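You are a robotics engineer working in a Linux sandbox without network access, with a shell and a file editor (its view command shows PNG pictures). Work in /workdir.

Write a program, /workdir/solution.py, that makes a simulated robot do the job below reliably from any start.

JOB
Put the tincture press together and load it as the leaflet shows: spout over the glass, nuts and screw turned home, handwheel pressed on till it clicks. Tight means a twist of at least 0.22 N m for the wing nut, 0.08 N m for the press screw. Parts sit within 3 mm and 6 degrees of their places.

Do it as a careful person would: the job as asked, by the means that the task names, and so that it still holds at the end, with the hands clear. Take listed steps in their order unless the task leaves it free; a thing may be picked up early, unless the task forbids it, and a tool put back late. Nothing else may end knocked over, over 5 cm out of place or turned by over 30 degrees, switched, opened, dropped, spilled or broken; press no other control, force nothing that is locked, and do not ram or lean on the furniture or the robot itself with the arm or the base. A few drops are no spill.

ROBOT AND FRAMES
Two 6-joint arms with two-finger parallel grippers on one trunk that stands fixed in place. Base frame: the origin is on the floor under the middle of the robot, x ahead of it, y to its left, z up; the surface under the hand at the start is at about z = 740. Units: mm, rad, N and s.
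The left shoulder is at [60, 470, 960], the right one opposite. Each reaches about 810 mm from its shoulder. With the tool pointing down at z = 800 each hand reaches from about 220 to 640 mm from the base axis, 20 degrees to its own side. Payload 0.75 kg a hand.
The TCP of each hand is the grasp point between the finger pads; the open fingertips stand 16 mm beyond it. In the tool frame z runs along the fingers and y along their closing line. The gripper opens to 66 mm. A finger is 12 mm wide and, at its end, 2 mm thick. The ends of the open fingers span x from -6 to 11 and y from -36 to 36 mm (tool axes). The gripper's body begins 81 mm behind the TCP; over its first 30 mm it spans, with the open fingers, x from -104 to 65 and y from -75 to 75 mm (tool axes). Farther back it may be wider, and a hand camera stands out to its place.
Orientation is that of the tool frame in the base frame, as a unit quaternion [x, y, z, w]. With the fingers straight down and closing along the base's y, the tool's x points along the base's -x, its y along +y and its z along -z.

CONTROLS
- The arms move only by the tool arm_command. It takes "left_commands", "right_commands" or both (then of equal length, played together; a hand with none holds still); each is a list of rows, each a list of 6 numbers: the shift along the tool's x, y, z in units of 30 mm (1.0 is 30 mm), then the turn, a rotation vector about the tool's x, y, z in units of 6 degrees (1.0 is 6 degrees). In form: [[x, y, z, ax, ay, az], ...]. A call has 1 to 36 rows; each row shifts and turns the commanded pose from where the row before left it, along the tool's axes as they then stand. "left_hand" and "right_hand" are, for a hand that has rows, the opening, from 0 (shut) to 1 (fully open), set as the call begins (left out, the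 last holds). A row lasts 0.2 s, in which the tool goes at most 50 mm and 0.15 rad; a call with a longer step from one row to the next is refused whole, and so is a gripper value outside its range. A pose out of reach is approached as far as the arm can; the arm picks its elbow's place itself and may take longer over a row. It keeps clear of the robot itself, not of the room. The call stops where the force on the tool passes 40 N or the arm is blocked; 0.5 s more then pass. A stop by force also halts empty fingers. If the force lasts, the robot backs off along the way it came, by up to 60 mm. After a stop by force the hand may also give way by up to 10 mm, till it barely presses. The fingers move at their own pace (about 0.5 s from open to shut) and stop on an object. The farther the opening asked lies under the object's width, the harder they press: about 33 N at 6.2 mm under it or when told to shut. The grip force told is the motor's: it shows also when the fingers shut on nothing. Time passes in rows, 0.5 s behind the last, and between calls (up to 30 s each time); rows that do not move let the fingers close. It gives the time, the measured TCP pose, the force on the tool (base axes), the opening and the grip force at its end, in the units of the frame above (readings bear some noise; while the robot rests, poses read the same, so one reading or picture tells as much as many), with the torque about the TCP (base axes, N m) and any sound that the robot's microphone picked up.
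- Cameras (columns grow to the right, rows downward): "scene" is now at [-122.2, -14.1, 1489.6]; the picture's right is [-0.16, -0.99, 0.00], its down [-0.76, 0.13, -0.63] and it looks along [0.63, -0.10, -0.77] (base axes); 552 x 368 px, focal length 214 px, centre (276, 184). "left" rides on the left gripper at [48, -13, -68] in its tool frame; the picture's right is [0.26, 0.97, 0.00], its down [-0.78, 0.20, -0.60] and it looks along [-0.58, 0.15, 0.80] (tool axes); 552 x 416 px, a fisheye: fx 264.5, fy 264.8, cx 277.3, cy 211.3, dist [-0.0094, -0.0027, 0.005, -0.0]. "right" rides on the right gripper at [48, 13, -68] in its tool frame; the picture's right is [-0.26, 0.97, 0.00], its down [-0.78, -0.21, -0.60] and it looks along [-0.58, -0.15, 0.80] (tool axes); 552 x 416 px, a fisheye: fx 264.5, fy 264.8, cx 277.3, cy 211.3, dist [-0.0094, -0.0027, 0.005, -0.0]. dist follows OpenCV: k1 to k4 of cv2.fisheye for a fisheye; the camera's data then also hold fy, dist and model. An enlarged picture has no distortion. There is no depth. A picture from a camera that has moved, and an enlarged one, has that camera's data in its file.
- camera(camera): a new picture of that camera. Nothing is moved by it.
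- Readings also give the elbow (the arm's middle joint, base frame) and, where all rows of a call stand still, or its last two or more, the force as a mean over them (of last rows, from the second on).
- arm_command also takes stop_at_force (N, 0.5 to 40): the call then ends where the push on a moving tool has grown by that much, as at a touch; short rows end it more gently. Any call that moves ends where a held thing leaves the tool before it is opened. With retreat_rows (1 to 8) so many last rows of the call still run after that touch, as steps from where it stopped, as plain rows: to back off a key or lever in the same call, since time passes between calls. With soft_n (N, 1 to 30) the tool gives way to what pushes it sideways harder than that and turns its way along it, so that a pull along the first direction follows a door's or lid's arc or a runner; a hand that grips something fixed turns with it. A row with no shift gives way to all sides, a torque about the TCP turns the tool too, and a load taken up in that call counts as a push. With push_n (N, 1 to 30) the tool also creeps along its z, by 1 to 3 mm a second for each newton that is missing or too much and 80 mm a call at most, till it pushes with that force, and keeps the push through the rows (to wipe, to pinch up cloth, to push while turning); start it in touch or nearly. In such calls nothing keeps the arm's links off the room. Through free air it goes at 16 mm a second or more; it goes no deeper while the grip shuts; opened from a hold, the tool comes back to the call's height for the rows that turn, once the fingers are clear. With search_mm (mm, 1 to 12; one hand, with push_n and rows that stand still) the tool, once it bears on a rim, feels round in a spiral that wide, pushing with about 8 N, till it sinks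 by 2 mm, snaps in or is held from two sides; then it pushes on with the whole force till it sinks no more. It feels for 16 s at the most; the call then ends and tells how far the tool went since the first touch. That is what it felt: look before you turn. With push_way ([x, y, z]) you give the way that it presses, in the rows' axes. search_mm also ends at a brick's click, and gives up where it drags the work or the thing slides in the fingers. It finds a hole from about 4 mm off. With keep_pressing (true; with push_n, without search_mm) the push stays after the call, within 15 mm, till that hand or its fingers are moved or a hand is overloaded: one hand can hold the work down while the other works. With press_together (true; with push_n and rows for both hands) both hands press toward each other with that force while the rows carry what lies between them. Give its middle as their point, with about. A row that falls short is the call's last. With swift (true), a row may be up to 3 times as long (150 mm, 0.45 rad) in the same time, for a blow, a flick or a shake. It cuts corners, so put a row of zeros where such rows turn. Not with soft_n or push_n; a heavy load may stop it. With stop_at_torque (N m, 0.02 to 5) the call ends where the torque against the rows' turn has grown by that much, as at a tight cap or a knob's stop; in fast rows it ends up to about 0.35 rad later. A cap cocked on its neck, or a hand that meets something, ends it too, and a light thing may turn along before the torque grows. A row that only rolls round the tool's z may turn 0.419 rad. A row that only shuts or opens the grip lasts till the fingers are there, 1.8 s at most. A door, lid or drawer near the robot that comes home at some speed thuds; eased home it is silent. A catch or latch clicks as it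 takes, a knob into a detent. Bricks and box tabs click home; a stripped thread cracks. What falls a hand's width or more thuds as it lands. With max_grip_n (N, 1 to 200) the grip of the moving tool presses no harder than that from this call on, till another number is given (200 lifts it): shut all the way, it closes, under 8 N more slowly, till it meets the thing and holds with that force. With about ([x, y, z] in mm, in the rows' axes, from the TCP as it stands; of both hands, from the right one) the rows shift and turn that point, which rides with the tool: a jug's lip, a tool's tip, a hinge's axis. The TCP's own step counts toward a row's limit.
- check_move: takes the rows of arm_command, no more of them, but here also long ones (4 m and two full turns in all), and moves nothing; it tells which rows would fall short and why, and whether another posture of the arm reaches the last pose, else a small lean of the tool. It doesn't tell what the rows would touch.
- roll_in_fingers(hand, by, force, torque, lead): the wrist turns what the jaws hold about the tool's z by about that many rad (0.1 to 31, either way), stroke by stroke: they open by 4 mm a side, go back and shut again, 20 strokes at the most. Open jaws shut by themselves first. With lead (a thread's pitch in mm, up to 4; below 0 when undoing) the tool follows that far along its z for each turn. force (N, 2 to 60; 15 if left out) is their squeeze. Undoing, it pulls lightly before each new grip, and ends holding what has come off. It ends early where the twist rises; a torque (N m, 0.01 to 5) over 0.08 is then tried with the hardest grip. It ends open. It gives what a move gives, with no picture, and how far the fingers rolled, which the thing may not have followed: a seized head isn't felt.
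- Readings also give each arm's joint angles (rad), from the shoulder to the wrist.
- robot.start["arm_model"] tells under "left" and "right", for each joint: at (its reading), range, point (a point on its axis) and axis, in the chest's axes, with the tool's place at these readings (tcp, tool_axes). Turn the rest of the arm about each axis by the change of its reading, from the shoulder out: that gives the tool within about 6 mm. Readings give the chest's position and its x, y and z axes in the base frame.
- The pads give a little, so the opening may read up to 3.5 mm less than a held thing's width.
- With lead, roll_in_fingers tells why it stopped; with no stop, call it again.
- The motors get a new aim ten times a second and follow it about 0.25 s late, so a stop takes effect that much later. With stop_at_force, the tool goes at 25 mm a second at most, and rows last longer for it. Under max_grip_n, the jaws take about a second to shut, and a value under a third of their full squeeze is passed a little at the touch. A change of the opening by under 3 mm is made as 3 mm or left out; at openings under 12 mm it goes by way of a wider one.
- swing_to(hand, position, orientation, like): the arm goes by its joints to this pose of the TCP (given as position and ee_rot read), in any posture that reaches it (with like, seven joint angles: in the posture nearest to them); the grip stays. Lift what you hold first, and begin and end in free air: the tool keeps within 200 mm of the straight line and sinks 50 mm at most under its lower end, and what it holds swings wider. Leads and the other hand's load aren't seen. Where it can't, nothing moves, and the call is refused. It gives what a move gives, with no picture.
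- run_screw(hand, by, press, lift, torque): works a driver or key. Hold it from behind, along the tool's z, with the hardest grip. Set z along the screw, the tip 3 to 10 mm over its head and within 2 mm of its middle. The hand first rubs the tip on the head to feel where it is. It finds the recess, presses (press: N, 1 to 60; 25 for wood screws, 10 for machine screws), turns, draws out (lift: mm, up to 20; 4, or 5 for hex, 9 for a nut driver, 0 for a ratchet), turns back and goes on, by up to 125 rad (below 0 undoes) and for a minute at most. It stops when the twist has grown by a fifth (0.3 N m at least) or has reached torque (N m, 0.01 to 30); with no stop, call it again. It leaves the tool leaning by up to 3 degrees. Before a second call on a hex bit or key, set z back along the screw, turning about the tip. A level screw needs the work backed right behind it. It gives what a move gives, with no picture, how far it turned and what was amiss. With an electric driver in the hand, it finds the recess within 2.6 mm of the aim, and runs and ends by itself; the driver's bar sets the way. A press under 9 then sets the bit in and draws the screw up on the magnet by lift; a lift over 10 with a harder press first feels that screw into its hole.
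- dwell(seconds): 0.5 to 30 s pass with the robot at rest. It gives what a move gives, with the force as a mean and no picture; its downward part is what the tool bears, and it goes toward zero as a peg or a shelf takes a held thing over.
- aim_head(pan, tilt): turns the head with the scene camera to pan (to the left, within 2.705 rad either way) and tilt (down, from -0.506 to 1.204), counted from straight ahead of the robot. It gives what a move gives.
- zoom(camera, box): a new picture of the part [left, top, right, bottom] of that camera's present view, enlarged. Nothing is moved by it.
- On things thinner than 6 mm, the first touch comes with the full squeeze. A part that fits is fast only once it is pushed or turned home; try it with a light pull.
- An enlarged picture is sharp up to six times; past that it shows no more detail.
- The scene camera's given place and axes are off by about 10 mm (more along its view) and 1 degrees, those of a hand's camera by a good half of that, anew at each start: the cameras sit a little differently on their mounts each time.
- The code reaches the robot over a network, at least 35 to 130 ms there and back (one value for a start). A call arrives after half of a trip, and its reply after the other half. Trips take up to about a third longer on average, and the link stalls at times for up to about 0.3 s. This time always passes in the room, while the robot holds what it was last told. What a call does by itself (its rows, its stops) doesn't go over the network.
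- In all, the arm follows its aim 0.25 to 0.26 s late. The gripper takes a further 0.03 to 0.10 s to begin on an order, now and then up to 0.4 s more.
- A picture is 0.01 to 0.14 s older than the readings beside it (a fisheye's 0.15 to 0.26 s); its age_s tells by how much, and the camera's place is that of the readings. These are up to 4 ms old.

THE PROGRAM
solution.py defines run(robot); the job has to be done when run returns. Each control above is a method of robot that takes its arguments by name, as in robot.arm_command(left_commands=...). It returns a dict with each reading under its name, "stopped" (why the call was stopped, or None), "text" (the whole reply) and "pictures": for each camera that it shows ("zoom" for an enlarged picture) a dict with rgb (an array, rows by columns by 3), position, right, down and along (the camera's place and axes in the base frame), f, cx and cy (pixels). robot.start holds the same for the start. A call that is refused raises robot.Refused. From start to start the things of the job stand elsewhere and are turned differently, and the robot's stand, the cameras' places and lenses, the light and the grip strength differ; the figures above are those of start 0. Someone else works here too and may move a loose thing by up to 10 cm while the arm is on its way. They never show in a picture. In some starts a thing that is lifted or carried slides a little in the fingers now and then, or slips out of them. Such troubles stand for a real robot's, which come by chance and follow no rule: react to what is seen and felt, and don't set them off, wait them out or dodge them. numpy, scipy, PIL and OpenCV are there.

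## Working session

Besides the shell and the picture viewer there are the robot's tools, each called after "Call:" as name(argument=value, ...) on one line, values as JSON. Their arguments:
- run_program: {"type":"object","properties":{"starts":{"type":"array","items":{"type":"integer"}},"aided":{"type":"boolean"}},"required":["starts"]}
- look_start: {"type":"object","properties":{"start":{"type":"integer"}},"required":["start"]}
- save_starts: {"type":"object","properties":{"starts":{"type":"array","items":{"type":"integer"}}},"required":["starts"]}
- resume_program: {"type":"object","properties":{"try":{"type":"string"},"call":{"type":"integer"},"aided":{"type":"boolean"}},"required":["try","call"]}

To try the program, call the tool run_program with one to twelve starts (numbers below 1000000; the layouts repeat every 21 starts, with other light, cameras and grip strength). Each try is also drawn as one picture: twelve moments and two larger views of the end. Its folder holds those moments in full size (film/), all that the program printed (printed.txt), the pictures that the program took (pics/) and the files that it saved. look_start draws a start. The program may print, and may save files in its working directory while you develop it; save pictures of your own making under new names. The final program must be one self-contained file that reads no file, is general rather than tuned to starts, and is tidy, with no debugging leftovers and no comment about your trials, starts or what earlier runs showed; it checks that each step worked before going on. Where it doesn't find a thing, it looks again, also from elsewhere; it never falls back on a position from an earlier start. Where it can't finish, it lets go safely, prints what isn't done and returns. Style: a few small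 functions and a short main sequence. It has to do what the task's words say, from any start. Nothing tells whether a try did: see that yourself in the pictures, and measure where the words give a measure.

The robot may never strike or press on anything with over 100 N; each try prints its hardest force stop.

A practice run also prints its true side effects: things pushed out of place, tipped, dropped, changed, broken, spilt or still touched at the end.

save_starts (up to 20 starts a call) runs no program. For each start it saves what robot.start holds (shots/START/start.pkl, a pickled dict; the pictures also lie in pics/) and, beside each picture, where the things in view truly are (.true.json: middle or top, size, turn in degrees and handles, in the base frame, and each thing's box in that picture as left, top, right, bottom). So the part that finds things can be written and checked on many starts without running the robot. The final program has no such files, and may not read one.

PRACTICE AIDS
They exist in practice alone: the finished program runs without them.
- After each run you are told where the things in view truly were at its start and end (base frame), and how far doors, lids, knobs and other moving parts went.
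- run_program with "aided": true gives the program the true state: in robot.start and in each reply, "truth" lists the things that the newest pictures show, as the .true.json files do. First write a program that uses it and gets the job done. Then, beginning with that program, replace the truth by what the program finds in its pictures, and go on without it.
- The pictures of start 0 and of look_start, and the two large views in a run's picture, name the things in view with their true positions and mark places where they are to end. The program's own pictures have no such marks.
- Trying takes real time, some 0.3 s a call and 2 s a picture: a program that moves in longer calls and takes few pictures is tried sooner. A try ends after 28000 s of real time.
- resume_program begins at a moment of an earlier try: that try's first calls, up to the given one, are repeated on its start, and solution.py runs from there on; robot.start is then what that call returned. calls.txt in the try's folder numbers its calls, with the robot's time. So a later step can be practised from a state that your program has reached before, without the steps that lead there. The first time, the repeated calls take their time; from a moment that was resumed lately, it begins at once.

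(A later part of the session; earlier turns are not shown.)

```bash
cd /workdir; cat src/5_vision.py src/6_room.py src/7_finding.py
```

```text
# ---------------------------------------------------------------- seeing

class View(Lens):
    """One picture from a hand camera."""

    def __init__(self, arm, picture):
        super().__init__(picture)
        self.arm, self.read, self.gap = arm, arm.read, arm.gap
        self.in_tool = inv(arm.forward(self.read)) @ self.given
        self.pixels = picture["rgb"]

    @property
    def rgb(self):
        return np.float32(self.pixels) / 255

    def pose_for(self, offsets, mount_error):
        return self.arm.forward(self.read + offsets) @ twist(mount_error) @ self.in_tool

    @property
    def pose(self):
        return self.pose_for(self.arm.offsets, self.arm.mount_error)

    @property
    def tool(self):
        return self.pose @ inv(self.arm.camera)

    def outline(self, shape, T, others=()):
        """Visible edge points of a shape at T, in its own frame, with their pixels and normals."""
        to_camera = inv(self.pose) @ T
        eye = inv(to_camera)[:3, 3]
        points, along = shape.outline(eye)
        seen = self.arm.clear(self, place(to_camera, points), self.gap) | (shape is OPEN_FINGERS)
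        for other, at in others:
            to_other = inv(at) @ T
            seen &= ~other.hides(place(to_other, points), place(to_other, eye[None])[0], 0.2)
        points, along = points[seen], along[seen]
        pixels = self.project(place(to_camera, points))
        run = self.project(place(to_camera, points + 0.1 * along)) - pixels
        return points, pixels, run[:, ::-1] * [1, -1] / (norm(run, axis=1)[:, None] + 1e-9)

    def scale(self, T):
        return self.focal[0] / norm(T[:3, 3] - self.pose[:3, 3])

    @lru_cache(3)
    def smooth(self, size):
        return cv2.GaussianBlur(np.sqrt(self.rgb + 0.01), (0, 0), 0.7 * size)

    @lru_cache(1)
    def edge_strengths(self):
        """For eight directions, how strong an edge lies at each pixel."""
        dx, dy = (cv2.Scharr(self.smooth(1), cv2.CV_32F, *d) / 32 for d in ((1, 0), (0, 1)))
        xx, xy, yy = (np.einsum("ijk,ijk->ij", a, b) for a, b in ((dx, dx), (dx, dy), (dy, dy)))
        strength = 255 * np.clip(np.sqrt(xx + yy) * 20 - 0.2, 0, 1)
        return [np.uint8(strength * ((c * c * xx + 2 * c * s * xy + s * s * yy) / (xx + yy + 1e-9)) ** 4)
                for c, s in np.float32(circle(1, 0, n=16)[:8, :2])]

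    @lru_cache(6)
    def edge_maps(self, spread):
        """The same within `spread` pixels."""
        near = (cv2.dilate(strength, np.ones((spread | 1, spread | 1))) for strength in self.edge_strengths())
        return np.array([np.pad(cv2.GaussianBlur(image, (0, 0), spread / 2)[1:-1, 1:-1], 1) for image in near])

    def edge_merit(self, shape, T, moves, blur, others):
        """For each of the poses T @ moves, how much of the shape's outline the picture shows."""
        points, _, normals = (a[::2] for a in self.outline(shape, T, others))
        maps = self.edge_maps(2 ** int(np.log2(np.clip(blur * self.scale(T), 1, 32)) + 0.5))
        pixels = self.project(place(inv(self.pose) @ T @ moves, points))
        u, v = np.moveaxis(np.clip(pixels + 0.5, 0, self.size - 1).astype(int), -1, 0)
        direction = np.round(np.arctan2(normals[:, 1], normals[:, 0]) * 8 / PI).astype(int) % 8
        return maps[direction, v, u].sum(1, dtype=float)

    def nearest_edges(self, pixels, normals, window):
        """The distance along each normal to the likeliest edge within the window, and whether there is one."""
        size = 2 ** int(np.log2(max(window / 3, 1)))
        offs = np.arange(-window - size, window + size + 0.01, size / 2)
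        across = normals[:, None, ::-1] * [1, -1]
        line = pixels[:, None] + offs[:, None] * normals[:, None]
        colours = sum(sample(self.smooth(size), line + k * size * across) for k in (-1.5, 0, 1.5)) / 3
        slope = norm(gaussian_filter1d(colours, 1.0, axis=1, order=1, mode="nearest"), axis=2) * 1.15
        before, peak, after = slope[:, :-2], slope[:, 1:-1], slope[:, 2:]
        merit = ((peak >= before) & (peak > after)) * np.minimum(peak, 0.06) * np.exp(-1.4 * (offs[1:-1] / window) ** 2)
        best = np.arange(len(pixels)), merit.argmax(1)
        shift = (before[best] - after[best]) / (before[best] - 2 * peak[best] + after[best] - 1e-9)
        return offs[1:-1][best[1]] + size / 4 * np.clip(shift, -1, 1), (merit[best] > 0) & (peak[best] > 0.011)


def sample(image, pixels):
    return cv2.remap(image, pixels.astype(np.float32), None, cv2.INTER_LINEAR, borderMode=cv2.BORDER_REPLICATE)


def search(view, shape, T, modes, others):
    """The mix of the modes (rows of small moves) that best lays the shape on the picture's edges."""
    trials = np.vstack([np.zeros(len(modes)), RANDOM.normal(size=(4000, len(modes)))])
    for blur in np.geomspace(max(abs(modes[:3, :3]).max() / 2.5, 1), 0.6, 7):
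        moves = twist(trials @ modes)
        merit = view.edge_merit(shape, T @ moves[0], inv(moves[0]) @ moves, blur, others)
        best = trials[np.argsort(-merit * np.exp(-0.005 * np.sum(trials**2, 1)))[:30]]
        scatter = RANDOM.multivariate_normal(np.zeros(len(modes)), 0.3 * np.cov(best.T), 1200)
        trials = np.vstack([best, np.tile(best, (40, 1)) + scatter])
    return best[0]


def refine(view, shape, T, modes, mix, others, windows):
    """Draw the outline onto the nearest edges, within ever smaller windows."""
    for window in windows:
        points, pixels, normals = view.outline(shape, T @ twist(mix @ modes), others)
        if len(points) < 8:
            return T, 0.0
        reach = max(window * view.scale(T), 2)
        offs, found = view.nearest_edges(pixels, normals, reach)
        moved = view.project(place(inv(view.pose) @ T @ twist((mix + 1e-3 * np.eye(len(mix))) @ modes), points))
        rates = np.sum((moved - pixels) * normals, -1) / 1e-3
        weights = found / (1 + (offs / (0.4 * reach)) ** 2) ** 2 / (0.7 * reach) ** 2
        mix = mix + np.linalg.solve(np.eye(len(mix)) + rates * weights @ rates.T, rates @ (weights * offs) - mix)
    return T @ twist(mix @ modes), np.sum(found & (abs(offs) < 0.5 * reach)) / max(len(points), 25)


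def fit(view, shape, T, doubt, others=(), axes=None, windows=(2, 1.5, 1, 0.6, 0.6)):
    """The pose of a shape that is expected within `doubt` of T, along and about the axes of a frame.

    Gives the pose and the share of the visible edges that were found there.
    """
    axes = inv(T) @ (shape.middle(T) if axes is None else axes)
    modes = np.vstack([untwist(axes @ twist(1e-3 * np.diag(doubt)) @ inv(axes)) / 1e-3, [0, 0, 0, 0, 0, shape.spin]])
    mixes = np.zeros(len(modes)), search(view, shape, T, modes, others)
    return max((refine(view, shape, T, modes, mix, others, windows) for mix in mixes), key=lambda found: found[1])


def calibrate(arms, sightings, bases):
    """Find the joint offsets, camera mounts and base poses that explain where the cameras saw the base.

    A sighting is a view, the base's pose in its camera's frame and that pose's number in `bases`.
    """
    def misses(x):
        frames = pose(x[24::3], x[25::3], TABLE, x[26::3]) @ pose(0, AXIS_Y, 100)
        out = []
        for arm, values in zip(arms, x[:24].reshape(2, 12)):
            out.append(values / np.repeat([0.015, 0.04, 6, 0.006], 3))
            out.append((twist(values[6:]) @ arm.mount @ arm.fingers_seen)[:3, 3] / 0.3)
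            own = [(v.read, v.in_tool @ seen @ pose(0, AXIS_Y, 100), n) for v, seen, n in sightings if v.arm is arm]
            if own:
                read, seen, number = map(np.array, zip(*own))
                found = arm.forward(read + values[:6]) @ twist(values[6:]) @ seen
                out.append((untwist(inv(frames[number]) @ found) / np.repeat([0.7, 0.0025], 3)).ravel())
        return np.concatenate(out)

    start = np.concatenate([np.r_[arm.offsets, arm.mount_error] for arm in arms]
                           + [(*T[:2, 3], heading(T)) for T in bases])
    x = least_squares(misses, start, loss="soft_l1", f_scale=2, x_scale="jac", ftol=1e-5).x
    for arm, values in zip(arms, x[:24].reshape(2, 12)):
        arm.offsets, arm.mount_error = values[:6], values[6:]
    bases[:] = pose(x[24::3], x[25::3], TABLE, x[26::3])


# ---------------------------------------------------------------- room to move

CELL, MAP_CORNER, MAP_SIZE = 2.0, np.array([-60, -840]), np.array([420, 840])
MAP_X, MAP_Y = np.indices(MAP_SIZE) * CELL + MAP_CORNER[:, None, None]
MARGINS = np.array([0, 2, 4, 6, 10, 14, 20, 30])
CROWDING = np.array([np.inf, np.inf, 30, 16, 9, 5, 2.5, 1, 0])      # the cost of keeping just so many margins


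def cells(points):
    index = np.clip((points[..., :2] - MAP_CORNER) / CELL + 0.5, 0, MAP_SIZE - 1).astype(np.int32)
    return index[..., 0], index[..., 1]


def footprint(points):
    hull = cv2.convexHull(np.ascontiguousarray(np.transpose(cells(points)[::-1])))
    return cv2.fillConvexPoly(np.zeros(MAP_SIZE, np.uint8), hull, 1) > 0


def covered(solid, T):
    cover = footprint(place(T, solid.corners))
    return cover & ~footprint(place(T, solid.hollow.corners)) if solid.hollow and lean(T) < 0.3 else cover


def widen(image, radius):
    size = 2 * int(radius / CELL) + 1
    return cv2.dilate(image, cv2.getStructuringElement(cv2.MORPH_ELLIPSE, (size, size)))


def depth_inside(mask):
    return cv2.distanceTransform(np.uint8(mask), cv2.DIST_L2, 5) * CELL


def lattice(xs, ys, zs, spacing=11):
    """Points all over the two z faces of a box."""
    return np.transpose(mesh(*(np.linspace(a, b, int((b - a) / spacing) + 2) for a, b in (xs, ys)), zs))


FINGER_POINTS = np.vstack([lattice((-2 - 0.35 * back, 10 + 0.3 * back), (0, 2 + 0.33 * back), [FINGERTIP - back])
                           for back in (0, 8, 18, 30, 44, 60)])
HAND_POINTS = np.vstack([lattice((-38, 30), (-77, 77), (-75, -102)), lattice((42, 66), (-28, 28), (-73, -95)),
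                         lattice((-116, -45), (-25, 25), (-100, -142)), lattice((-35, 35), (-35, 35), (-150, -220), 24)])
FOREARM_POINTS = np.vstack([circle(42, z, n=8) for z in range(60, 320, 25)])


class Terrain:
    """The heights of what stands on the table, and of what may stand beyond the stretch that the parts lie on."""

    def __init__(self, things, beyond):
        from_shoulder = np.hypot(MAP_X - 60, abs(MAP_Y) - 470)
        height = TABLE + np.select([from_shoulder < 75, from_shoulder < 115, MAP_X < 180], [270, 110, 95], -4)
        height = height.astype(np.float32)
        for shape, T in things:
            for solid in shape.solids:
                cover = covered(solid, T)
                height[cover] = np.maximum(height[cover], place(T, solid.corners)[:, 2].max())
        self.levels = np.stack([widen(height, margin) for margin in MARGINS], -1).astype(np.int16)
        self.unknown = TABLE + np.select([beyond < 70, abs(MAP_Y) > 630, MAP_X > 260], [-8, 900, 275], -8)
        self.free = depth_inside((beyond < 20) & (height < TABLE))

    def crowding(self, arm, q, opening, load=np.zeros((0, 3)), drop=0):
        """For each set of joint angles, a cost that grows as the arm and its load come near to things."""
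        costs, opening = [np.zeros(0)], np.broadcast_to(opening, len(q))
        for first in range(0, len(q), 300):
            some = slice(first, first + 300)
            tools, fingers = arm.forward(q[some]), FINGER_POINTS + opening[some, None, None] * [0, 0.5, 0]
            body = np.hstack([place(tools, HAND_POINTS), place(arm.elbow(q[some]), FOREARM_POINTS)]) - [0, 0, 6]
            points = np.hstack([body, place(tools, fingers), place(tools, fingers * [1, -1, 1]), place(tools, load)])
            spots, z = cells(points), points[..., 2] - drop
            kept = np.all(z[..., None] > self.levels[spots] - 0.5, 1).sum(1)
            costs.append(CROWDING[kept] + 0.3 * np.sum(z < self.unknown[spots], 1))
        return np.concatenate(costs)

    def route(self, arm, goal, load=np.zeros((0, 3))):
        """Joint angles that lift the tool, swing it over what is in the way and lower it onto the goal."""
        ends, best = (arm.planned, goal), (np.inf, None)
        for level in np.arange(max(T[2, 3] for T in ends), TABLE + 480, 20):
            up, down = (arm.inverse(pose(z=np.linspace(0, level - T[2, 3], 12)) @ T) for T in ends)
            up, down = arm.within_limits(up, arm.plan), arm.within_limits(down, down[0])
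            across = np.linspace(up[-1], down[-1], int(abs(up[-1] - down[-1]).max() / 0.04) + 2)
            cost = (min(self.crowding(arm, across, arm.gap, load, 18).max(), 200) + 0.06 * (level - TABLE)
                    + 0.3 * min(self.crowding(arm, np.vstack([up[2:], down[2:]]), arm.gap, load).max(), 200))
            if cost < best[0]:
                best = cost, np.vstack([up, across, down[::-1]])
            if best[0] < 0.06 * (level + 20 - TABLE):
                break
        return best[1]

# ---------------------------------------------------------------- finding things by their colour

# Logarithms of redness, yellowness and brightness against the table's wood, and the spread of the last.
COLOURS = {"wood": (0, 0, 0, 0.5), "bright": (-0.24, -0.25, 0.85, 0.45), "clear": (-0.2, -0.18, 0.55, 0.7),
           "dark": (-0.21, -0.25, -0.95, 0.45), "herb": (-0.17, 0.02, 0.85, 0.4), "pine": (-0.06, 0.1, 0.6, 0.35),
           "blue": (-0.45, -0.45, 0.5, 0.5), "green": (-0.62, 0.03, 0.45, 0.5), "red": (0.72, -0.13, -0.25, 0.5)}
WORKTOP = (MAP_X > 170) & (MAP_X < 720) & (abs(MAP_Y) < 780)


def likeness(view, colours):
    """For each of the colours, how much each pixel looks like it."""
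    tones = np.log(cv2.GaussianBlur(view.rgb, (0, 0), 0.7) + 0.03) @ np.float32([[1, 0, 0], [-1, 1, 1], [0, -1, 0]])
    tones -= np.percentile(tones[::4, ::4], 88, (0, 1))
    for _ in range(3):
        wood = np.exp(-100 * (tones[..., 0] ** 2 + tones[..., 1] ** 2))
        tones -= np.tensordot(wood, tones) / wood.sum()
    tones[..., 2] -= cv2.blur(wood * tones[..., 2], (101, 101)) / (cv2.blur(wood, (101, 101)) + 0.01)
    for *middle, spread in map(COLOURS.get, colours):
        yield np.exp(-0.5 * (tones - middle) ** 2 @ np.array([0.07 + 0.2 * norm(middle[:2])] * 2 + [spread]) ** -2)


def unhidden(view, things):
    """The pixels that neither the fingers nor the known things cover."""
    mask = cv2.circle(np.zeros(view.size[::-1], np.float32), view.centre.astype(int).tolist(), 258, 1, -1)
    bodies = [place(view.tool @ pose(y=side * view.gap / 2), finger.corners) for side, finger in zip((-1, 1), FINGERS)]
    bodies = [(body[:, None] + body).reshape(-1, 3) / 2 for body in bodies]
    for body in bodies + [place(T, solid.corners) for shape, T in things for solid in shape.solids]:
        cv2.fillConvexPoly(mask, cv2.convexHull(view.project(place(inv(view.pose), body)).astype(np.int32)), 0)
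    return cv2.erode(mask, np.ones((5, 5)))


def from_above(views, colour, height, things=()):
    """Maps, at a height over the table, of where the views show a colour and where they show wood."""
    total = np.zeros((*MAP_SIZE, 3), np.float32) + [0, 0.005, 0.05]
    for view in views:
        X = place(inv(view.pose), np.dstack([MAP_X, MAP_Y, np.full(MAP_SIZE, TABLE + height)]))
        mask, pixels = unhidden(view, things), view.project(X)
        layers = np.dstack([*likeness(view, (colour, "wood")), mask]) * mask[..., None]
        total += sample(layers, pixels) * (view.shows(pixels) * (400 / norm(X, axis=2)) ** 4)[..., None]
    for known, T in things:
        total[widen(np.uint8(footprint(place(T, known.corners))), 5) > 0] = 0, 0.8, 1
    return np.float32(total[..., 0] / total[..., 2]), np.float32(total[..., 1] / total[..., 2])


def table_top(views):
    """A map of the distance inside the table's edge."""
    wood = cv2.morphologyEx(np.uint8(from_above(views, "wood", 0)[1] > 0.5), cv2.MORPH_OPEN, np.ones((9, 9)))
    patches = cv2.connectedComponents(wood)[1]
    largest = patches == np.bincount(patches[wood > 0]).argmax()
    top = footprint(np.c_[MAP_X[largest], MAP_Y[largest]])
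    return depth_inside(top) - depth_inside(~top)


def herb_share(view, T):
    """How much of the bundle's top at T shows the colour of herbs."""
    points = np.vstack([circle(r, BUNDLE.height, n=r) for r in (8, 14, 19)])
    X = place(inv(view.pose) @ T, points)
    greenness = np.log(view.smooth(2)) @ np.float32([-2, 4, -2])
    herb = sample(greenness, view.project(X)[None])[0] > np.percentile(greenness, 30) + 0.14
    seen = view.arm.clear(view, X, view.gap)
    return np.sum(seen & herb) / max(seen.sum(), 10)


def stencils(shape, T):
    """Filters for the shape's face less its border, and for the table round it."""
    T, reach = pose(*MAP_CORNER + 200) @ T, int((shape.radius + 28) / CELL)
    crop = lambda mask: np.float32(mask[100 - reach:101 + reach, 100 - reach:101 + reach])
    face = crop(np.any([covered(solid, T) for solid in shape.solids if place(T, solid.corners)[:, 2].max() > shape.face - 12], 0))
    whole = crop(np.any([footprint(place(T, solid.corners)) for solid in shape.solids], 0))
    border, ring = widen(face, 10) - widen(face, 2), widen(whole, 26) - widen(whole, 8)
    face *= 1 + 3 * widen(1 - face, 8)
    return face / face.sum() - border / border.sum(), ring / ring.sum()


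def guesses(views, shape, things, zone=WORKTOP, count=1):
    """The likeliest poses of a shape on the table."""
    colour, wood = from_above(views, shape.colour, shape.face, things)
    turned = np.concatenate([pose(yaw=(around(16) if lean(rest) else shape.yaws(10 / shape.radius))) @ rest for rest in shape.rests])
    merits, which = np.zeros(MAP_SIZE), np.zeros(MAP_SIZE, int)
    for k, (face, ring) in enumerate(stencils(shape, T) for T in turned):
        merit = cv2.filter2D(colour, -1, face) * cv2.filter2D(wood, -1, ring) * zone
        merits, which = np.maximum(merits, merit), np.where(merit > merits, k, which)
    for _ in range(count):
        best = np.unravel_index(merits.argmax(), MAP_SIZE)
        if merits[best] > 0.03:
            yield pose(MAP_X[best], MAP_Y[best], TABLE) @ turned[which[best]]
        merits *= np.hypot(MAP_X - MAP_X[best], MAP_Y - MAP_Y[best]) > shape.radius + 10


def rivals(shape, T):
    """The poses that a rough look cannot tell from T."""
    if shape is NUT and T[2, 3] < TABLE + 20:
        return np.concatenate([pose(*NUT.middle(T)[:2, 3], TABLE, around(12)) @ rest for rest in NUT.rests])
    return T @ pose(yaw=shape.yaws(PI / 8)) if shape in (NUT, SCREW) else [T]
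```

```bash
cd /workdir; cat src/8_bench.py
```

```text
# ---------------------------------------------------------------- the bench

@dataclass(eq=False)
class Part:
    shape: Shape
    seat: np.ndarray = None     # its place in the base's frame
    entry: float = 0            # how far above the seat it first meets what takes it
    drop: float = 0             # how far above the seat the fingers must let it go
    pitch: float = 0            # of its thread
    twist: float = 0            # at which it is tight, in N m
    pose: np.ndarray = None     # where in the room it was last
    lost: bool = True           # not known to lie there any more
    mounted: bool = False

    @property
    def corners(self):
        return place(self.pose, self.shape.corners)


class Bench:
    """The arms and all that is known about the table."""

    def __init__(self, robot):
        self.arms = [Arm(robot, name) for name in ("left", "right")]
        self.base, self.holder = Part(BASE), Part(HOLDER)
        self.parts = [Part(GLASS, pose(0, GLASS_Y, 8), 3), Part(PAN, pose(0, AXIS_Y, 56), 4),
                      Part(DISC, pose(0, AXIS_Y, 60), 10), Part(SLEEVE, pose(0, AXIS_Y, 60), 10),
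                      Part(BUNDLE, pose(0, AXIS_Y, 70), 55, 42), Part(PLATE, pose(0, AXIS_Y, 110), 15),
                      Part(BAR, pose(0, AXIS_Y, 175), 34),
                      *(Part(NUT, pose(x, AXIS_Y, 191), 18, 8, 1.25, 0.22) for x in POSTS),
                      Part(SCREW, pose(0, AXIS_Y, 138), 59, 15, 3, 0.08), Part(WHEEL, pose(0, AXIS_Y, 240), 8, 3)]
        self.bar, self.screw, self.wheel = self.parts[6], self.parts[9], self.parts[10]
        self.everything = [self.base, self.holder] + self.parts
        self.beyond = np.full(MAP_SIZE, np.inf)     # the distance from the stretch of table that the parts lie on
        self.inside = np.zeros(MAP_SIZE)            # the distance inside the table's edge
        self.sightings, self.bases, self.hold = [], [], None
        self.holder_shift = np.zeros(2)

    def things(self, *without):
        return [(part.shape, part.pose) for part in self.everything if not part.lost and part not in without]

    def put(self, part, T):
        """Note where a part is; what is mounted on the base goes with the base."""
        for other in self.parts:
            if other.mounted and part is self.base:
                other.pose = T @ inv(part.pose) @ other.pose
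        part.pose, part.lost = T, False

    def terrain(self, *without):
        """A lost part is still steered clear of where it last was."""
        without += (self.hold.part,) if self.hold else ()
        return Terrain([(part.shape, part.pose) for part in self.everything
                        if part.pose is not None and part not in without], self.beyond)

    def mark_out(self, inside):
        """Note the table's edge, and the stretch of it that the things lie on, short of the leaflet behind."""
        corners = np.vstack([part.corners for part in self.everything if not part.lost])
        low, high = corners.min(0), corners.max(0)
        stretch = footprint(np.vstack([corners, rectangle(0, min(high[0], 520), low[1], high[1], 0)]))
        self.inside, self.beyond = inside, depth_inside(~stretch | (inside < 25))

    def shun(self):
        """Remember that something went wrong in the arms' present postures."""
        for arm in self.arms:
            arm.misses.append(arm.planned)

    def from_shoulders(self, points):
        return norm(points[..., None, :2] - [arm.shoulder[:2] for arm in self.arms], axis=-1)

    def travel(self, arm, goal):
        """Take the tool to a pose in free air; the other arm makes way first."""
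        for other in self.arms:
            if other is not arm:
                self.park(other)
        self.swing(arm, goal)

    def swing(self, arm, goal):
        load = self.hold.load if self.hold and self.hold.arm is arm else np.zeros((0, 3))
        arm.fly(arm.rows(self.terrain().route(arm, goal, load), 40))
        arm.learn(0.6)

    def park(self, arm):
        home = pose(285, -470 * arm.side, 1080, 0, PI)
        if norm(arm.tool[:3, 3] - home[:3, 3]) > 30:
            self.swing(arm, home)

    def vantages(self, arm, point, far, steep, count=3000):
        """Joint angles, with their costs, from which the camera sees a point from the given range of distances."""
        def draw(low, high):
            return RANDOM.uniform(low, high, count)

        cameras = (pose(*point, draw(-PI, PI), PI - steep * np.sqrt(draw(0, 1))) @ pose(z=-draw(*far), yaw=draw(-PI, PI))
                   @ pose(pitch=draw(-0.2, 0.2), roll=draw(-0.45, -0.05)))
        q = arm.inverse(cameras @ inv(arm.camera))
        q = q[arm.allows(q, 0.05)][:600]
        tools = arm.forward(q) if len(q) else np.zeros((0, 4, 4))
        return q, (self.terrain().crowding(arm, q, WIDEST, drop=15) + 20 * np.maximum(PI - lean(tools) - 0.9, 0)
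                   + arm.misgivings(tools))

    def go_over(self, point, far, steep, arms):
        """Bring one of the cameras to where it looks down on a point; gives its arm."""
        options = []
        for arm in arms:
            q, costs = self.vantages(arm, point, far, steep)
            if len(q):
                cameras = arm.forward(q) @ arm.camera
                costs += (norm(cameras[:, :3, 3] - point, axis=1) / 2 + norm(cameras[:, :2, 3] - point[:2], axis=1)
                          + 20 * abs(q - arm.joints).max(1) + 400 * cameras[:, 2, 2]) / 20
                options.append((costs.min(), arm, q[costs.argmin()]))
        cost, arm, q = min(options, key=lambda option: option[0], default=(np.inf, None, None))
        if not np.isfinite(cost):
            raise Setback("no camera can get a view there")
        self.travel(arm, arm.forward(q))
        return arm

    def survey_views(self):
        return [self.go_over(np.array([x, -arm.side * y, TABLE]), (340, 460), 0.6, [arm]).look()
                for arm in self.arms for x, y in ((300, 480), (520, 420), (560, 120), (300, 130))]

    def views_round(self, T):
        """Two wide views, from different sides, of the table under a pose."""
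        middle = np.r_[np.clip(T[:2, 3], (260, -600), (560, 600)), TABLE]
        return [self.go_over(middle + [0, y, 0], (320, 460), 0.7, self.arms).look() for y in (-70, 70)]

    def find_fingers(self, views):
        """Fix each camera's place on its hand by where it sees the open fingers."""
        for arm in self.arms:
            seen = [inv(view.pose) @ fit(view, OPEN_FINGERS, view.tool, [6, 4, 7, 0, 0, 0], axes=view.tool)[0]
                    for view in views if view.arm is arm]
            arm.fingers_seen = np.median(seen, 0)
            arm.mount_error[:3] = -(arm.mount @ arm.fingers_seen)[:3, 3]

    def sight_base(self, count):
        """Look at the base from postures that differ widely, and calibrate the arms on it."""
        views, bases = [], self.bases + [self.base.pose]
        for arm in self.arms:
            used = [view.read for view, _, _ in self.sightings if view.arm is arm] + [arm.read]
            q, costs = self.vantages(arm, self.base.pose[:3, 3] + [0, 0, 80], (260, 480), 1.0, 6000)
            far = norm(arm.forward(q)[:, :3, 3] - self.base.pose[:3, 3], axis=1)
            for _ in range(count):
                novelty = norm((q[:, None] - used) * [1, 1, 1, 1.5, 1.5, 0.5], axis=2).min(1)
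                used.append(q[np.argmax(novelty - far / 300 - costs / 5)])
                self.travel(arm, arm.forward(used[-1]))
                views.append(arm.look(BASE, self.base.pose))
        for doubt in (0.3,) if self.bases else (1.4, 1, 0.4):
            fits = [fit(view, BASE, bases[-1], doubt * np.array([18, 18, 12, 0.035, 0.035, 0.05]), self.things(self.base),
                        windows=(3, 3, 2, 1.5, 1, 1, 1)) for view in views]
            found = [(view, inv(view.pose) @ T, len(self.bases)) for view, (T, support) in zip(views, fits) if support > 0.65]
            note("sight", np.array([support for _, support in fits]) * 100)
            if len(found) < count:
                raise Setback("the base could not be measured")
            calibrate(self.arms, self.sightings + found, bases)
        self.sightings, self.bases = self.sightings + found, bases
        self.put(self.base, bases[-1])


def measure(bench, view, part, starts, doubt):
    """Fit a part to a view from each of the starting poses and note the best; gives how far the part has moved."""
    shape, whole, windows = part.shape, [part], (2, 1.5, 1, 0.6, 0.6)
    if part is bench.base:
        shape, whole = (FRAME, [part, bench.bar]) if bench.bar.mounted else (BASE, whole)
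        windows = (3, 2, 1.5, 1, 1)
    others = bench.things(*whole) + ([(bench.hold.shape, bench.hold.pose)] if bench.hold else [])
    fits = [fit(view, shape, T, [*doubt[:5], max(doubt[5], 0.2 * (lean(T) > 0.5))], others, windows=windows) for T in starts]
    T, support = max(fits, key=lambda found: found[1])
    if shape is BUNDLE:
        support = herb_share(view, T)
    note("measure", part.shape.name, view.arm.name, "%.2f" % support, untwist(inv(part.pose) @ T) * DEG, np.sort([f[1] * 100 for f in fits])[::-1][1:6] if len(fits) > 1 else "")
    if shape is NUT and abs(lean(T) - PI / 2) < 0.27:   # a nut rocks on its hub, but it is grasped as if it lay level
        T = NUT.middle(T) @ pose(z=-8.5) @ LYING
    shift = apart(T, part.pose)
    expected = shift < 4 and len(starts) == 1
    if support < (shape.support - 0.1 if expected else 0.62 if lean(T) > 0.5 else shape.support):
        part.lost = True
        raise Setback(f"the {part.shape.name} is not where it was")
    bench.put(part, T)
    return shift


def locate(bench, arm, part):
    """Measure a part's pose from where the hand is."""
    doubt = [4, 4, 3, 0.008, 0.008, 0.02] if part is bench.base else [6, 6, 4, 0.015, 0.015, 0]
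    return measure(bench, arm.look(part.shape, part.pose), part, [part.pose], doubt)


def inspect(bench, part, guess):
    """Go and see whether a part lies at about the guessed pose."""
    bench.put(part, guess)
    try:
        arm = bench.go_over(part.shape.middle(guess)[:3, 3], (170 + part.shape.height, 450), 0.8, bench.arms)
        if part.mounted:
            locate(bench, arm, bench.base)
        view = arm.look(part.shape, part.pose)
        measure(bench, view, part, rivals(part.shape, part.pose), [7, 7, 3, 0.008, 0.008, 0.06 * (part.shape.turns > 0)])
        measure(bench, view, part, [part.pose], [2, 2, 2, 0.01, 0.01, 0])
    except Setback:
        part.lost = True
        bench.shun()
    return not part.lost


def places_to_look(bench, part):
    """Where a lost part may be: at its last place, near there, or anywhere on the table."""
    last, zone = part.pose, WORKTOP & (bench.beyond < 120)
    if last is not None:
        yield from [last] * (3 if part.mounted else 1)
    part.mounted = False
    if part is bench.screw:
        find(bench, bench.holder)
        yield bench.holder.pose @ pose(z=8)
        return
    if last is not None:
        yield from guesses(bench.views_round(last), part.shape, bench.things(part), zone, 2)
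    yield from guesses(bench.survey_views(), part.shape, bench.things(part), zone, 4)


def find(bench, part):
    last = part.pose
    if not any(inspect(bench, part, guess) for guess in places_to_look(bench, part)):
        part.pose = last
        raise Setback(f"the {part.shape.name} cannot be found")


def find_lost(bench):
    for part in bench.everything:
        if part.lost:
            find(bench, part)


def survey(bench):
    """Look the table over, calibrate the arms on the base and find every part."""
    views = bench.survey_views()
    bench.find_fingers(views)
    clearest_first = [BASE, BAR, WHEEL, HOLDER, SCREW, PAN, SLEEVE, DISC, BUNDLE, PLATE, NUT, GLASS]
    for part in sorted(bench.everything, key=lambda part: clearest_first.index(part.shape)):
        if part is bench.screw:
            bench.put(part, bench.holder.pose @ pose(z=8))
            continue
        guess = next(guesses(views, part.shape, bench.things(part)), None)
        if guess is None:
            raise Setback(f"the {part.shape.name} is not in view")
        bench.put(part, guess)
        if part is bench.base:
            bench.sight_base(5)
    for part in sorted(bench.everything[1:], key=lambda part: -part.pose[1, 3]):
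        inspect(bench, part, part.pose)
    bench.mark_out(table_top(views))
```

```bash
cd /workdir; cat src/9_handling.py src/9r_clearing.py
```

```text
# ---------------------------------------------------------------- picking and placing

HOVER, RELAY = 45, 25      # the height to look from; the cost of setting a part down on the way
IN_HAND = np.array([2.5, 0.7, 2.5, 0.025, 0.06, 0.02])


def efforts(arm, grasps, places, terrain, rise=HOVER + 5):
    """The cost of holding a part at each of the places by each of the grasps; infinite where the arm cannot."""
    tools = places[:, None] @ np.array([grasp.tool for grasp in grasps])
    openings = np.broadcast_to([grasp.opening for grasp in grasps], tools.shape[:2])
    tilt, costs = PI - lean(tools), np.full(tools.shape[:2], np.inf)
    q, above = arm.inverse(tools), arm.inverse(pose(z=rise) @ tools)
    able = (tilt < 0.95) & arm.allows(q, 0.07) & arm.allows(above, 0.03) & (abs(q - above).max(-1) < 1)
    costs[able] = (12 * tilt[able] + 25 * np.maximum(1.0 - above[able, 2], 0) + 20 * np.maximum(0.65 - q[able, 4], 0)
                   + terrain.crowding(arm, q[able], openings[able]) + arm.misgivings(tools[able]))
    hidden = np.maximum(-arm.side * inv(np.array([grasp.tool for grasp in grasps]))[:, 1, 3], 0)     # behind a finger
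    return costs + np.minimum(hidden / 7, 7) + 20 * np.where(lean(places) < 0.5, lean(places), 0)[:, None]


def free_spots(shape, room, count):
    """Poses on the table in which a shape can be set down, by a map of the room that there is round each place."""
    x, y = (RANDOM.permutation(np.argwhere(room > 30))[:20 * count] * CELL + MAP_CORNER).T
    spots = pose(x, y, TABLE, RANDOM.uniform(-PI, PI, len(x))) @ RANDOM.choice(shape.rests + shape.leans, len(x))
    return spots[room[cells(place(spots, shape.cloud))].min(1) > 20][:count]


def plan_carry(bench, part, goals, firm):
    """The first carry on the cheapest way to one of the goals: the arm, the grasp, the place and if it is a goal."""
    shape, terrain = part.shape, bench.terrain(part)
    places = np.concatenate([[part.pose], goals])
    costs = np.array([efforts(arm, shape.grasps, places, terrain) for arm in bench.arms])
    costs[:, 1:, [firm and not grasp.firm for grasp in shape.grasps]] = np.inf
    if (costs[:, :1] + costs[:, 1:]).min(initial=np.inf) > RELAY + 10 and shape is not SCREW:
        shared = np.hypot(MAP_X - 60, abs(MAP_Y) + 470) < 690
        near = np.hypot(MAP_X - part.pose[0, 3], MAP_Y - part.pose[1, 3]) < 200
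        count = 12000 // len(shape.grasps)
        spots = np.concatenate([free_spots(shape, terrain.free * zone, count // n) for zone, n in ((shared, 1), (near, 2))])
        places = np.concatenate([places, spots])
        costs = np.hstack([costs, [efforts(arm, shape.grasps, spots, terrain) for arm in bench.arms]])
    is_goal = np.arange(1, len(places)) <= len(goals)
    to_go = np.where(is_goal, 0, np.inf)
    for _ in range(2):
        holding = (costs[:, 1:] + to_go[:, None]).min(1, keepdims=True)
        to_go = np.where(is_goal, 0, (costs[:, 1:] + holding).min((0, 2)) + RELAY)
    total = costs[:, :1] + costs[:, 1:] + (to_go + norm(places[1:, :3, 3] - part.pose[:3, 3], axis=1) / 100)[:, None]
    if not np.isfinite(total.min()):
        raise Setback(f"no hand can take the {shape.name} there")
    a, n, g = np.unravel_index(total.argmin(), total.shape)
    note("plan", shape.name, bench.arms[a].name, part.pose[:2, 3], "goal" if is_goal[n] else "", places[n + 1][:3, 3], "cost %.0f+%.0f+%.0f" % (costs[a, 0, g], costs[a, n + 1, g], to_go[n]), "tilt %.2f" % (PI - lean(part.pose @ shape.grasps[g].tool)))
    return bench.arms[a], shape.grasps[g], places[n + 1], is_goal[n]


class Hold:
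    """A part in a hand."""

    def __init__(self, arm, part, grasp):
        self.arm, self.part, self.grasp, self.shape, self.origin = arm, part, grasp, part.shape, part.pose
        shift = (inv(arm.tool) @ part.pose @ grasp.tool)[:3, 3]
        self.in_tool = pose(shift[0], 0, shift[2]) @ inv(grasp.tool)

    @property
    def pose(self):
        return self.arm.tool @ self.in_tool

    @property
    def load(self):
        return place(self.in_tool, self.shape.cloud)

    def see(self):
        """Measure how the part sits between the fingers; whether it was found there."""
        view, pads = self.arm.look(self.shape, self.pose), self.arm.tool @ pose(z=8)
        rigid = self.shape is not BUNDLE    # the bundle hangs upright, and its outline is too rough to tell more
        T, support = fit(view, self.shape, self.pose, IN_HAND * np.repeat([1, rigid], 3), axes=pads)
        to_beat = support + 0.1
        for swing in (0, -0.3, 0.3, -0.6, 0.6) if rigid and support < 0.8 else ():
            other, share = fit(view, self.shape, pads @ pose(pitch=swing) @ inv(pads) @ self.pose, 3 * IN_HAND, axes=pads)
            merit = share - norm(((inv(other) - inv(self.pose)) @ pads)[:3, 3]) / 50
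            if merit > to_beat:
                T, support, to_beat = other, share, merit
        note("hand", self.shape.name, "%.2f" % support, "gap", self.arm.gap, untwist(inv(view.tool) @ T @ self.grasp.tool) * DEG)
        if support >= self.shape.support - 0.1:
            self.in_tool = inv(view.tool) @ T
        return support >= self.shape.support - 0.1 or not rigid

    def efforts(self, places, terrain):
        return efforts(self.arm, [Grasp(inv(self.in_tool), self.grasp.width, self.grasp.opening)], places, terrain)[:, 0]

    def check(self, bench, goal):
        """Make sure that the part is held, and not so askew that the hand cannot take it to the goal."""
        if not (-6 < self.arm.gap - self.grasp.width < 3 and self.see()):
            raise Setback(f"the {self.shape.name} is not in the hand as it should be")
        if apart(self.in_tool @ self.grasp.tool, np.eye(4)) > 9 and self.efforts(goal[None], bench.terrain())[0] > 60:
            raise Setback(f"the {self.shape.name} has slid in the hand")


def approach(bench, arm, part, grasp):
    """Bring the open fingers round a part, aiming by the camera."""
    if abs(arm.gap - grasp.opening) > 3:
        arm.grip(grasp.opening)
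    bench.travel(arm, pose(z=HOVER) @ part.pose @ grasp.tool)
    locate(bench, arm, part)
    for _ in range(3):
        tool = part.pose @ grasp.tool
        tips = place(tool, FINGER_POINTS)[:, 2].min()
        arm.settle(pose(z=np.clip(part.corners[:, 2].max() + 6 - tips, 10, HOVER)) @ tool, 1.3)
        if locate(bench, arm, part) < 1.5:
            break
    arm.glide(part.pose @ grasp.tool)
    note("at", untwist(inv(part.pose @ grasp.tool) @ arm.tool) * DEG, arm.force)
    if arm.stopped or arm.tool[2, 3] - arm.planned[2, 3] + arm.force[2] > 11:
        raise Setback(f"the fingers did not get round the {part.shape.name}")


def pick(bench, arm, part, grasp):
    approach(bench, arm, part, grasp)
    arm.grip(0, part.shape.squeeze)
    bench.hold, part.lost, part.mounted = Hold(arm, part, grasp), True, False
    arm.glide(pose(z=HOVER) @ arm.planned, 10)


def release(arm, opening, rise=HOVER):
    """Take the strain off the arm, open the fingers and lift them."""
    arm.glide(arm.tool)
    arm.grip(opening)
    arm.glide(pose(z=rise) @ arm.planned)


def let_go(bench):
    hold, bench.hold = bench.hold, None
    bench.put(hold.part, hold.pose)
    release(hold.arm, hold.grasp.opening)


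def lower(hold, goal, entry, drop=0):
    """Take the tool down to a goal in stages, feeling for the way in where the part stands on an edge."""
    def height():
        return arm.tool[2, 3] - goal[2, 3]

    arm = hold.arm
    for _ in range(int(entry - drop) // 10 + 3):
        depth = max(height() - 11, drop - 2.5)
        arm.glide(pose(z=depth) @ goal, 5)
        note("depth", depth.__round__(1), (arm.tool - goal)[:3, 3], arm.force)
        if height() > max(depth + 3.5, drop + 2.6) and hold.shape is not BUNDLE:
            arm.push(6, search_mm=5)
            note("search", (arm.tool - goal)[:3, 3], arm.force, arm.reply["text"].split("first touch")[-1][:22])
            goal = pose(*np.clip((arm.tool - goal)[:2, 3], -3.5, 3.5)) @ goal
        if height() < drop + 4.5 and depth < drop:
            return
    raise Setback(f"the {hold.shape.name} does not go down")


def set_down(bench, spot):
    """Stand the held part on the table, or the screw in its holder."""
    hold, entry = bench.hold, 32 * (bench.hold.shape is SCREW)
    bench.travel(hold.arm, pose(z=entry + 25) @ spot @ inv(hold.in_tool))
    hold.see()
    hold.arm.settle(pose(z=entry + 10) @ spot @ inv(hold.in_tool), 1.5)
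    if entry:
        lower(hold, spot @ inv(hold.in_tool), entry)
    else:
        hold.arm.glide(pose(z=-3.5) @ spot @ inv(hold.in_tool), 5)
    let_go(bench)
    hold.part.pose = pose(*(hold.part.pose - spot)[:2, 3]) @ spot
    view = hold.arm.look(hold.shape, hold.part.pose)
    measure(bench, view, hold.part, rivals(hold.shape, hold.part.pose), [6, 6, 4, 0.015, 0.015, 0])


def put_aside(bench):
    """Set down what is held, at a place that suits the way it now sits in the fingers."""
    hold, terrain = bench.hold, bench.terrain()
    spots = np.concatenate([[hold.origin], free_spots(hold.shape, terrain.free, 1500 * (hold.shape is not SCREW))])
    costs = hold.efforts(spots, terrain) + norm((spots - hold.origin)[:, :3, 3], axis=1) / 30 + 10 * (lean(spots) > 0.5)
    set_down(bench, spots[costs.argmin()])


def fetch(bench, part, goals, firm):
    """Get the part into a hand that can hold it at one of the goals; gives that goal."""
    for _ in range(6):
        arm, grasp, spot, is_goal = plan_carry(bench, part, goals, firm)
        pick(bench, arm, part, grasp)
        bench.hold.check(bench, spot)
        if is_goal:
            return spot
        set_down(bench, spot)
    raise Setback(f"the {part.shape.name} does not get to its place")


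def align(bench, seat, height):
    """Hold the part just over its seat, by what the camera shows of both; gives the tool's pose at the seat."""
    def over(z):
        return bench.base.pose @ pose(z=z) @ seat @ inv(hold.in_tool)

    hold = bench.hold
    bench.travel(hold.arm, over(height + 14))
    for turn in range(4):
        hold.check(bench, bench.base.pose @ pose(z=hold.part.drop) @ seat)
        locate(bench, hold.arm, bench.base)
        note("off", untwist(inv(bench.base.pose @ pose(z=height) @ seat) @ hold.pose) * DEG)
        if turn and apart(hold.arm.tool, over(height)) < 1.3:
            break
        hold.arm.settle(over(height))
    return over(0)


def sits(bench, part, slack=0):
    """Whether the part is on its seat, or at most `slack` above it."""
    off = inv(bench.base.pose @ part.seat) @ part.pose
    turns = 0 if part.pitch else part.shape.turns
    turn = abs(np.angle(np.exp(1j * heading(off) * turns))) / max(turns, 1)
    errors = np.array([norm(place(off, np.array([[0, 0, part.shape.height / 2]]))[0, :2]), max(off[2, 3] - slack, -off[2, 3] - 4), lean(off), turn])
    note("SITS", part.shape.name, errors * [1, 1, 57.3, 57.3], off[2, 3].round(1))
    return np.all(errors < np.array([3.5, 2.7, min(2.2 / part.shape.radius, 0.09), 0.065]) * (3 if part.shape is BUNDLE else 1))


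def seated(bench, part, slack=0):
    """Like `sits`, but a part on the press that seems to be off is measured again from elsewhere."""
    if part.mounted and not sits(bench, part, slack):
        bench.shun()
        find(bench, part)
    return sits(bench, part, slack)


def put_on(bench, part):
    """Take a part to the press and lower it onto its seat."""
    seats = part.seat @ pose(yaw=around(24 if part.pitch else part.shape.turns or 24))
    make_room(bench, part)
    goal = fetch(bench, part, bench.base.pose @ pose(z=part.drop) @ seats, True)
    arm, seat = bench.hold.arm, pose(z=-part.drop) @ inv(bench.base.pose) @ goal
    checkpoint(bench, part.shape.name + " held")
    lower(bench.hold, align(bench, seat, part.entry + 4), part.entry, part.drop)
    let_go(bench)
    part.pose, part.mounted = bench.base.pose @ seat if part.shape is BUNDLE else part.pose, True
    locate(bench, arm, bench.base)
    locate(bench, arm, part)


# ---------------------------------------------------------------- making room

def ease(bench, shape, T, terrain):
    """The cost of the easiest grasp of a shape at T."""
    return min(efforts(arm, shape.grasps, T[None], terrain).min() for arm in bench.arms)


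def drag(bench, arm, part, grasp, shift, safe=lambda ahead: True):
    """Slide a part over the table. The arm gives under the load, so its aim leads by what it has fallen behind."""
    approach(bench, arm, part, grasp)
    arm.grip(0)
    note("post", arm.gap)
    start, way = arm.tool[:2, 3], unit(shift)
    for _ in range(int(norm(shift) / 20) + 6):
        gone = (arm.tool[:2, 3] - start) @ way
        ahead = start + way * min(gone + 24, norm(shift)) - arm.tool[:2, 3]
        note("pull", gone.round(), "off", np.cross([*way, 0], [*(arm.tool[:2, 3] - start), 0])[2].round(), (arm.tool - arm.planned)[:3, 3], arm.force)
        if not safe(ahead) or gone > norm(shift) - 4 or arm.stopped:
            break
        arm.glide(pose(*ahead) @ arm.planned, 8)
    note("slid", gone.round(), "of", norm(shift).round(), arm.gap, arm.force, (arm.tool - arm.planned)[:3, 3], arm.reply["stopped"])
    arm.stalls += gone < min(norm(shift) / 2, 60)
    release(arm, grasp.opening)


def set_aside(bench, part, keep_off, press):
    """Move a part to a free place from which it will be easy to take to the press."""
    terrain = Terrain(bench.things(part) + keep_off, bench.beyond)
    spots = free_spots(part.shape, terrain.free - 8, 24000 // len(part.shape.grasps))
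    firm = [grasp for grasp in part.shape.grasps if grasp.firm]
    later = np.min([efforts(arm, firm, spots, terrain).min(1) + 0.15 * max(far - 560, 0)
                    for arm, far in zip(bench.arms, bench.from_shoulders(press[:3, 3]))], 0)
    set_down(bench, fetch(bench, part, spots[np.argsort(later)[:len(spots) // 3]], False))


def shift_holder(bench, part, keep_off):
    """Draw the holder aside by its screw, no farther than it may end from its place, to let a hand get at a part."""
    holder, screw = bench.holder, bench.screw
    others = bench.things(part, holder, screw)
    room = Terrain(bench.things(holder, screw) + keep_off, bench.beyond).free

    def cost(move):
        beside = [(HOLDER, move @ holder.pose), (SCREW, move @ screw.pose)]
        return (ease(bench, part.shape, part.pose, Terrain(others + beside, bench.beyond))
                + ease(bench, SCREW, move @ screw.pose, Terrain(others + beside[:1], bench.beyond))
                + 10 * max(8 - room[cells(place(move @ holder.pose, HOLDER.cloud))].min(), 0))

    far, way = mesh((20, 36), around(12))
    move = min(pose(*-bench.holder_shift) @ pose(far * np.cos(way), far * np.sin(way)), key=cost)
    note("plan holder", move[:2, 3], cost(move), cost(np.eye(4)))
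    if cost(move) < cost(np.eye(4)) - 10:
        arm, grasp, end, _ = plan_carry(bench, screw, [move @ screw.pose], True)
        drag(bench, arm, screw, grasp, move[:2, 3])
        bench.put(screw, end)
        bench.holder_shift += move[:2, 3]
        bench.put(holder, move @ holder.pose)
        locate(bench, arm, holder)
        locate(bench, arm, screw)


def make_room(bench, part, keep_off=()):
    """Move the one thing, if there is one, that keeps the hands from a part."""
    def without(other=None):
        gone = (other, bench.holder) if other is bench.screw and part is not other else (other,)
        return ease(bench, part.shape, part.pose, bench.terrain(part, *gone))

    if without() > 25 and not part.mounted:
        blocker = min((other for other in bench.parts if not other.mounted), key=without)
        if without(blocker) < without() - 12 and blocker is bench.screw:
            shift_holder(bench, part, list(keep_off))
        elif without(blocker) < without() - 12:
            set_aside(bench, blocker, [*keep_off, (FRAME, part.shape.middle(part.pose))], bench.base.pose)
```

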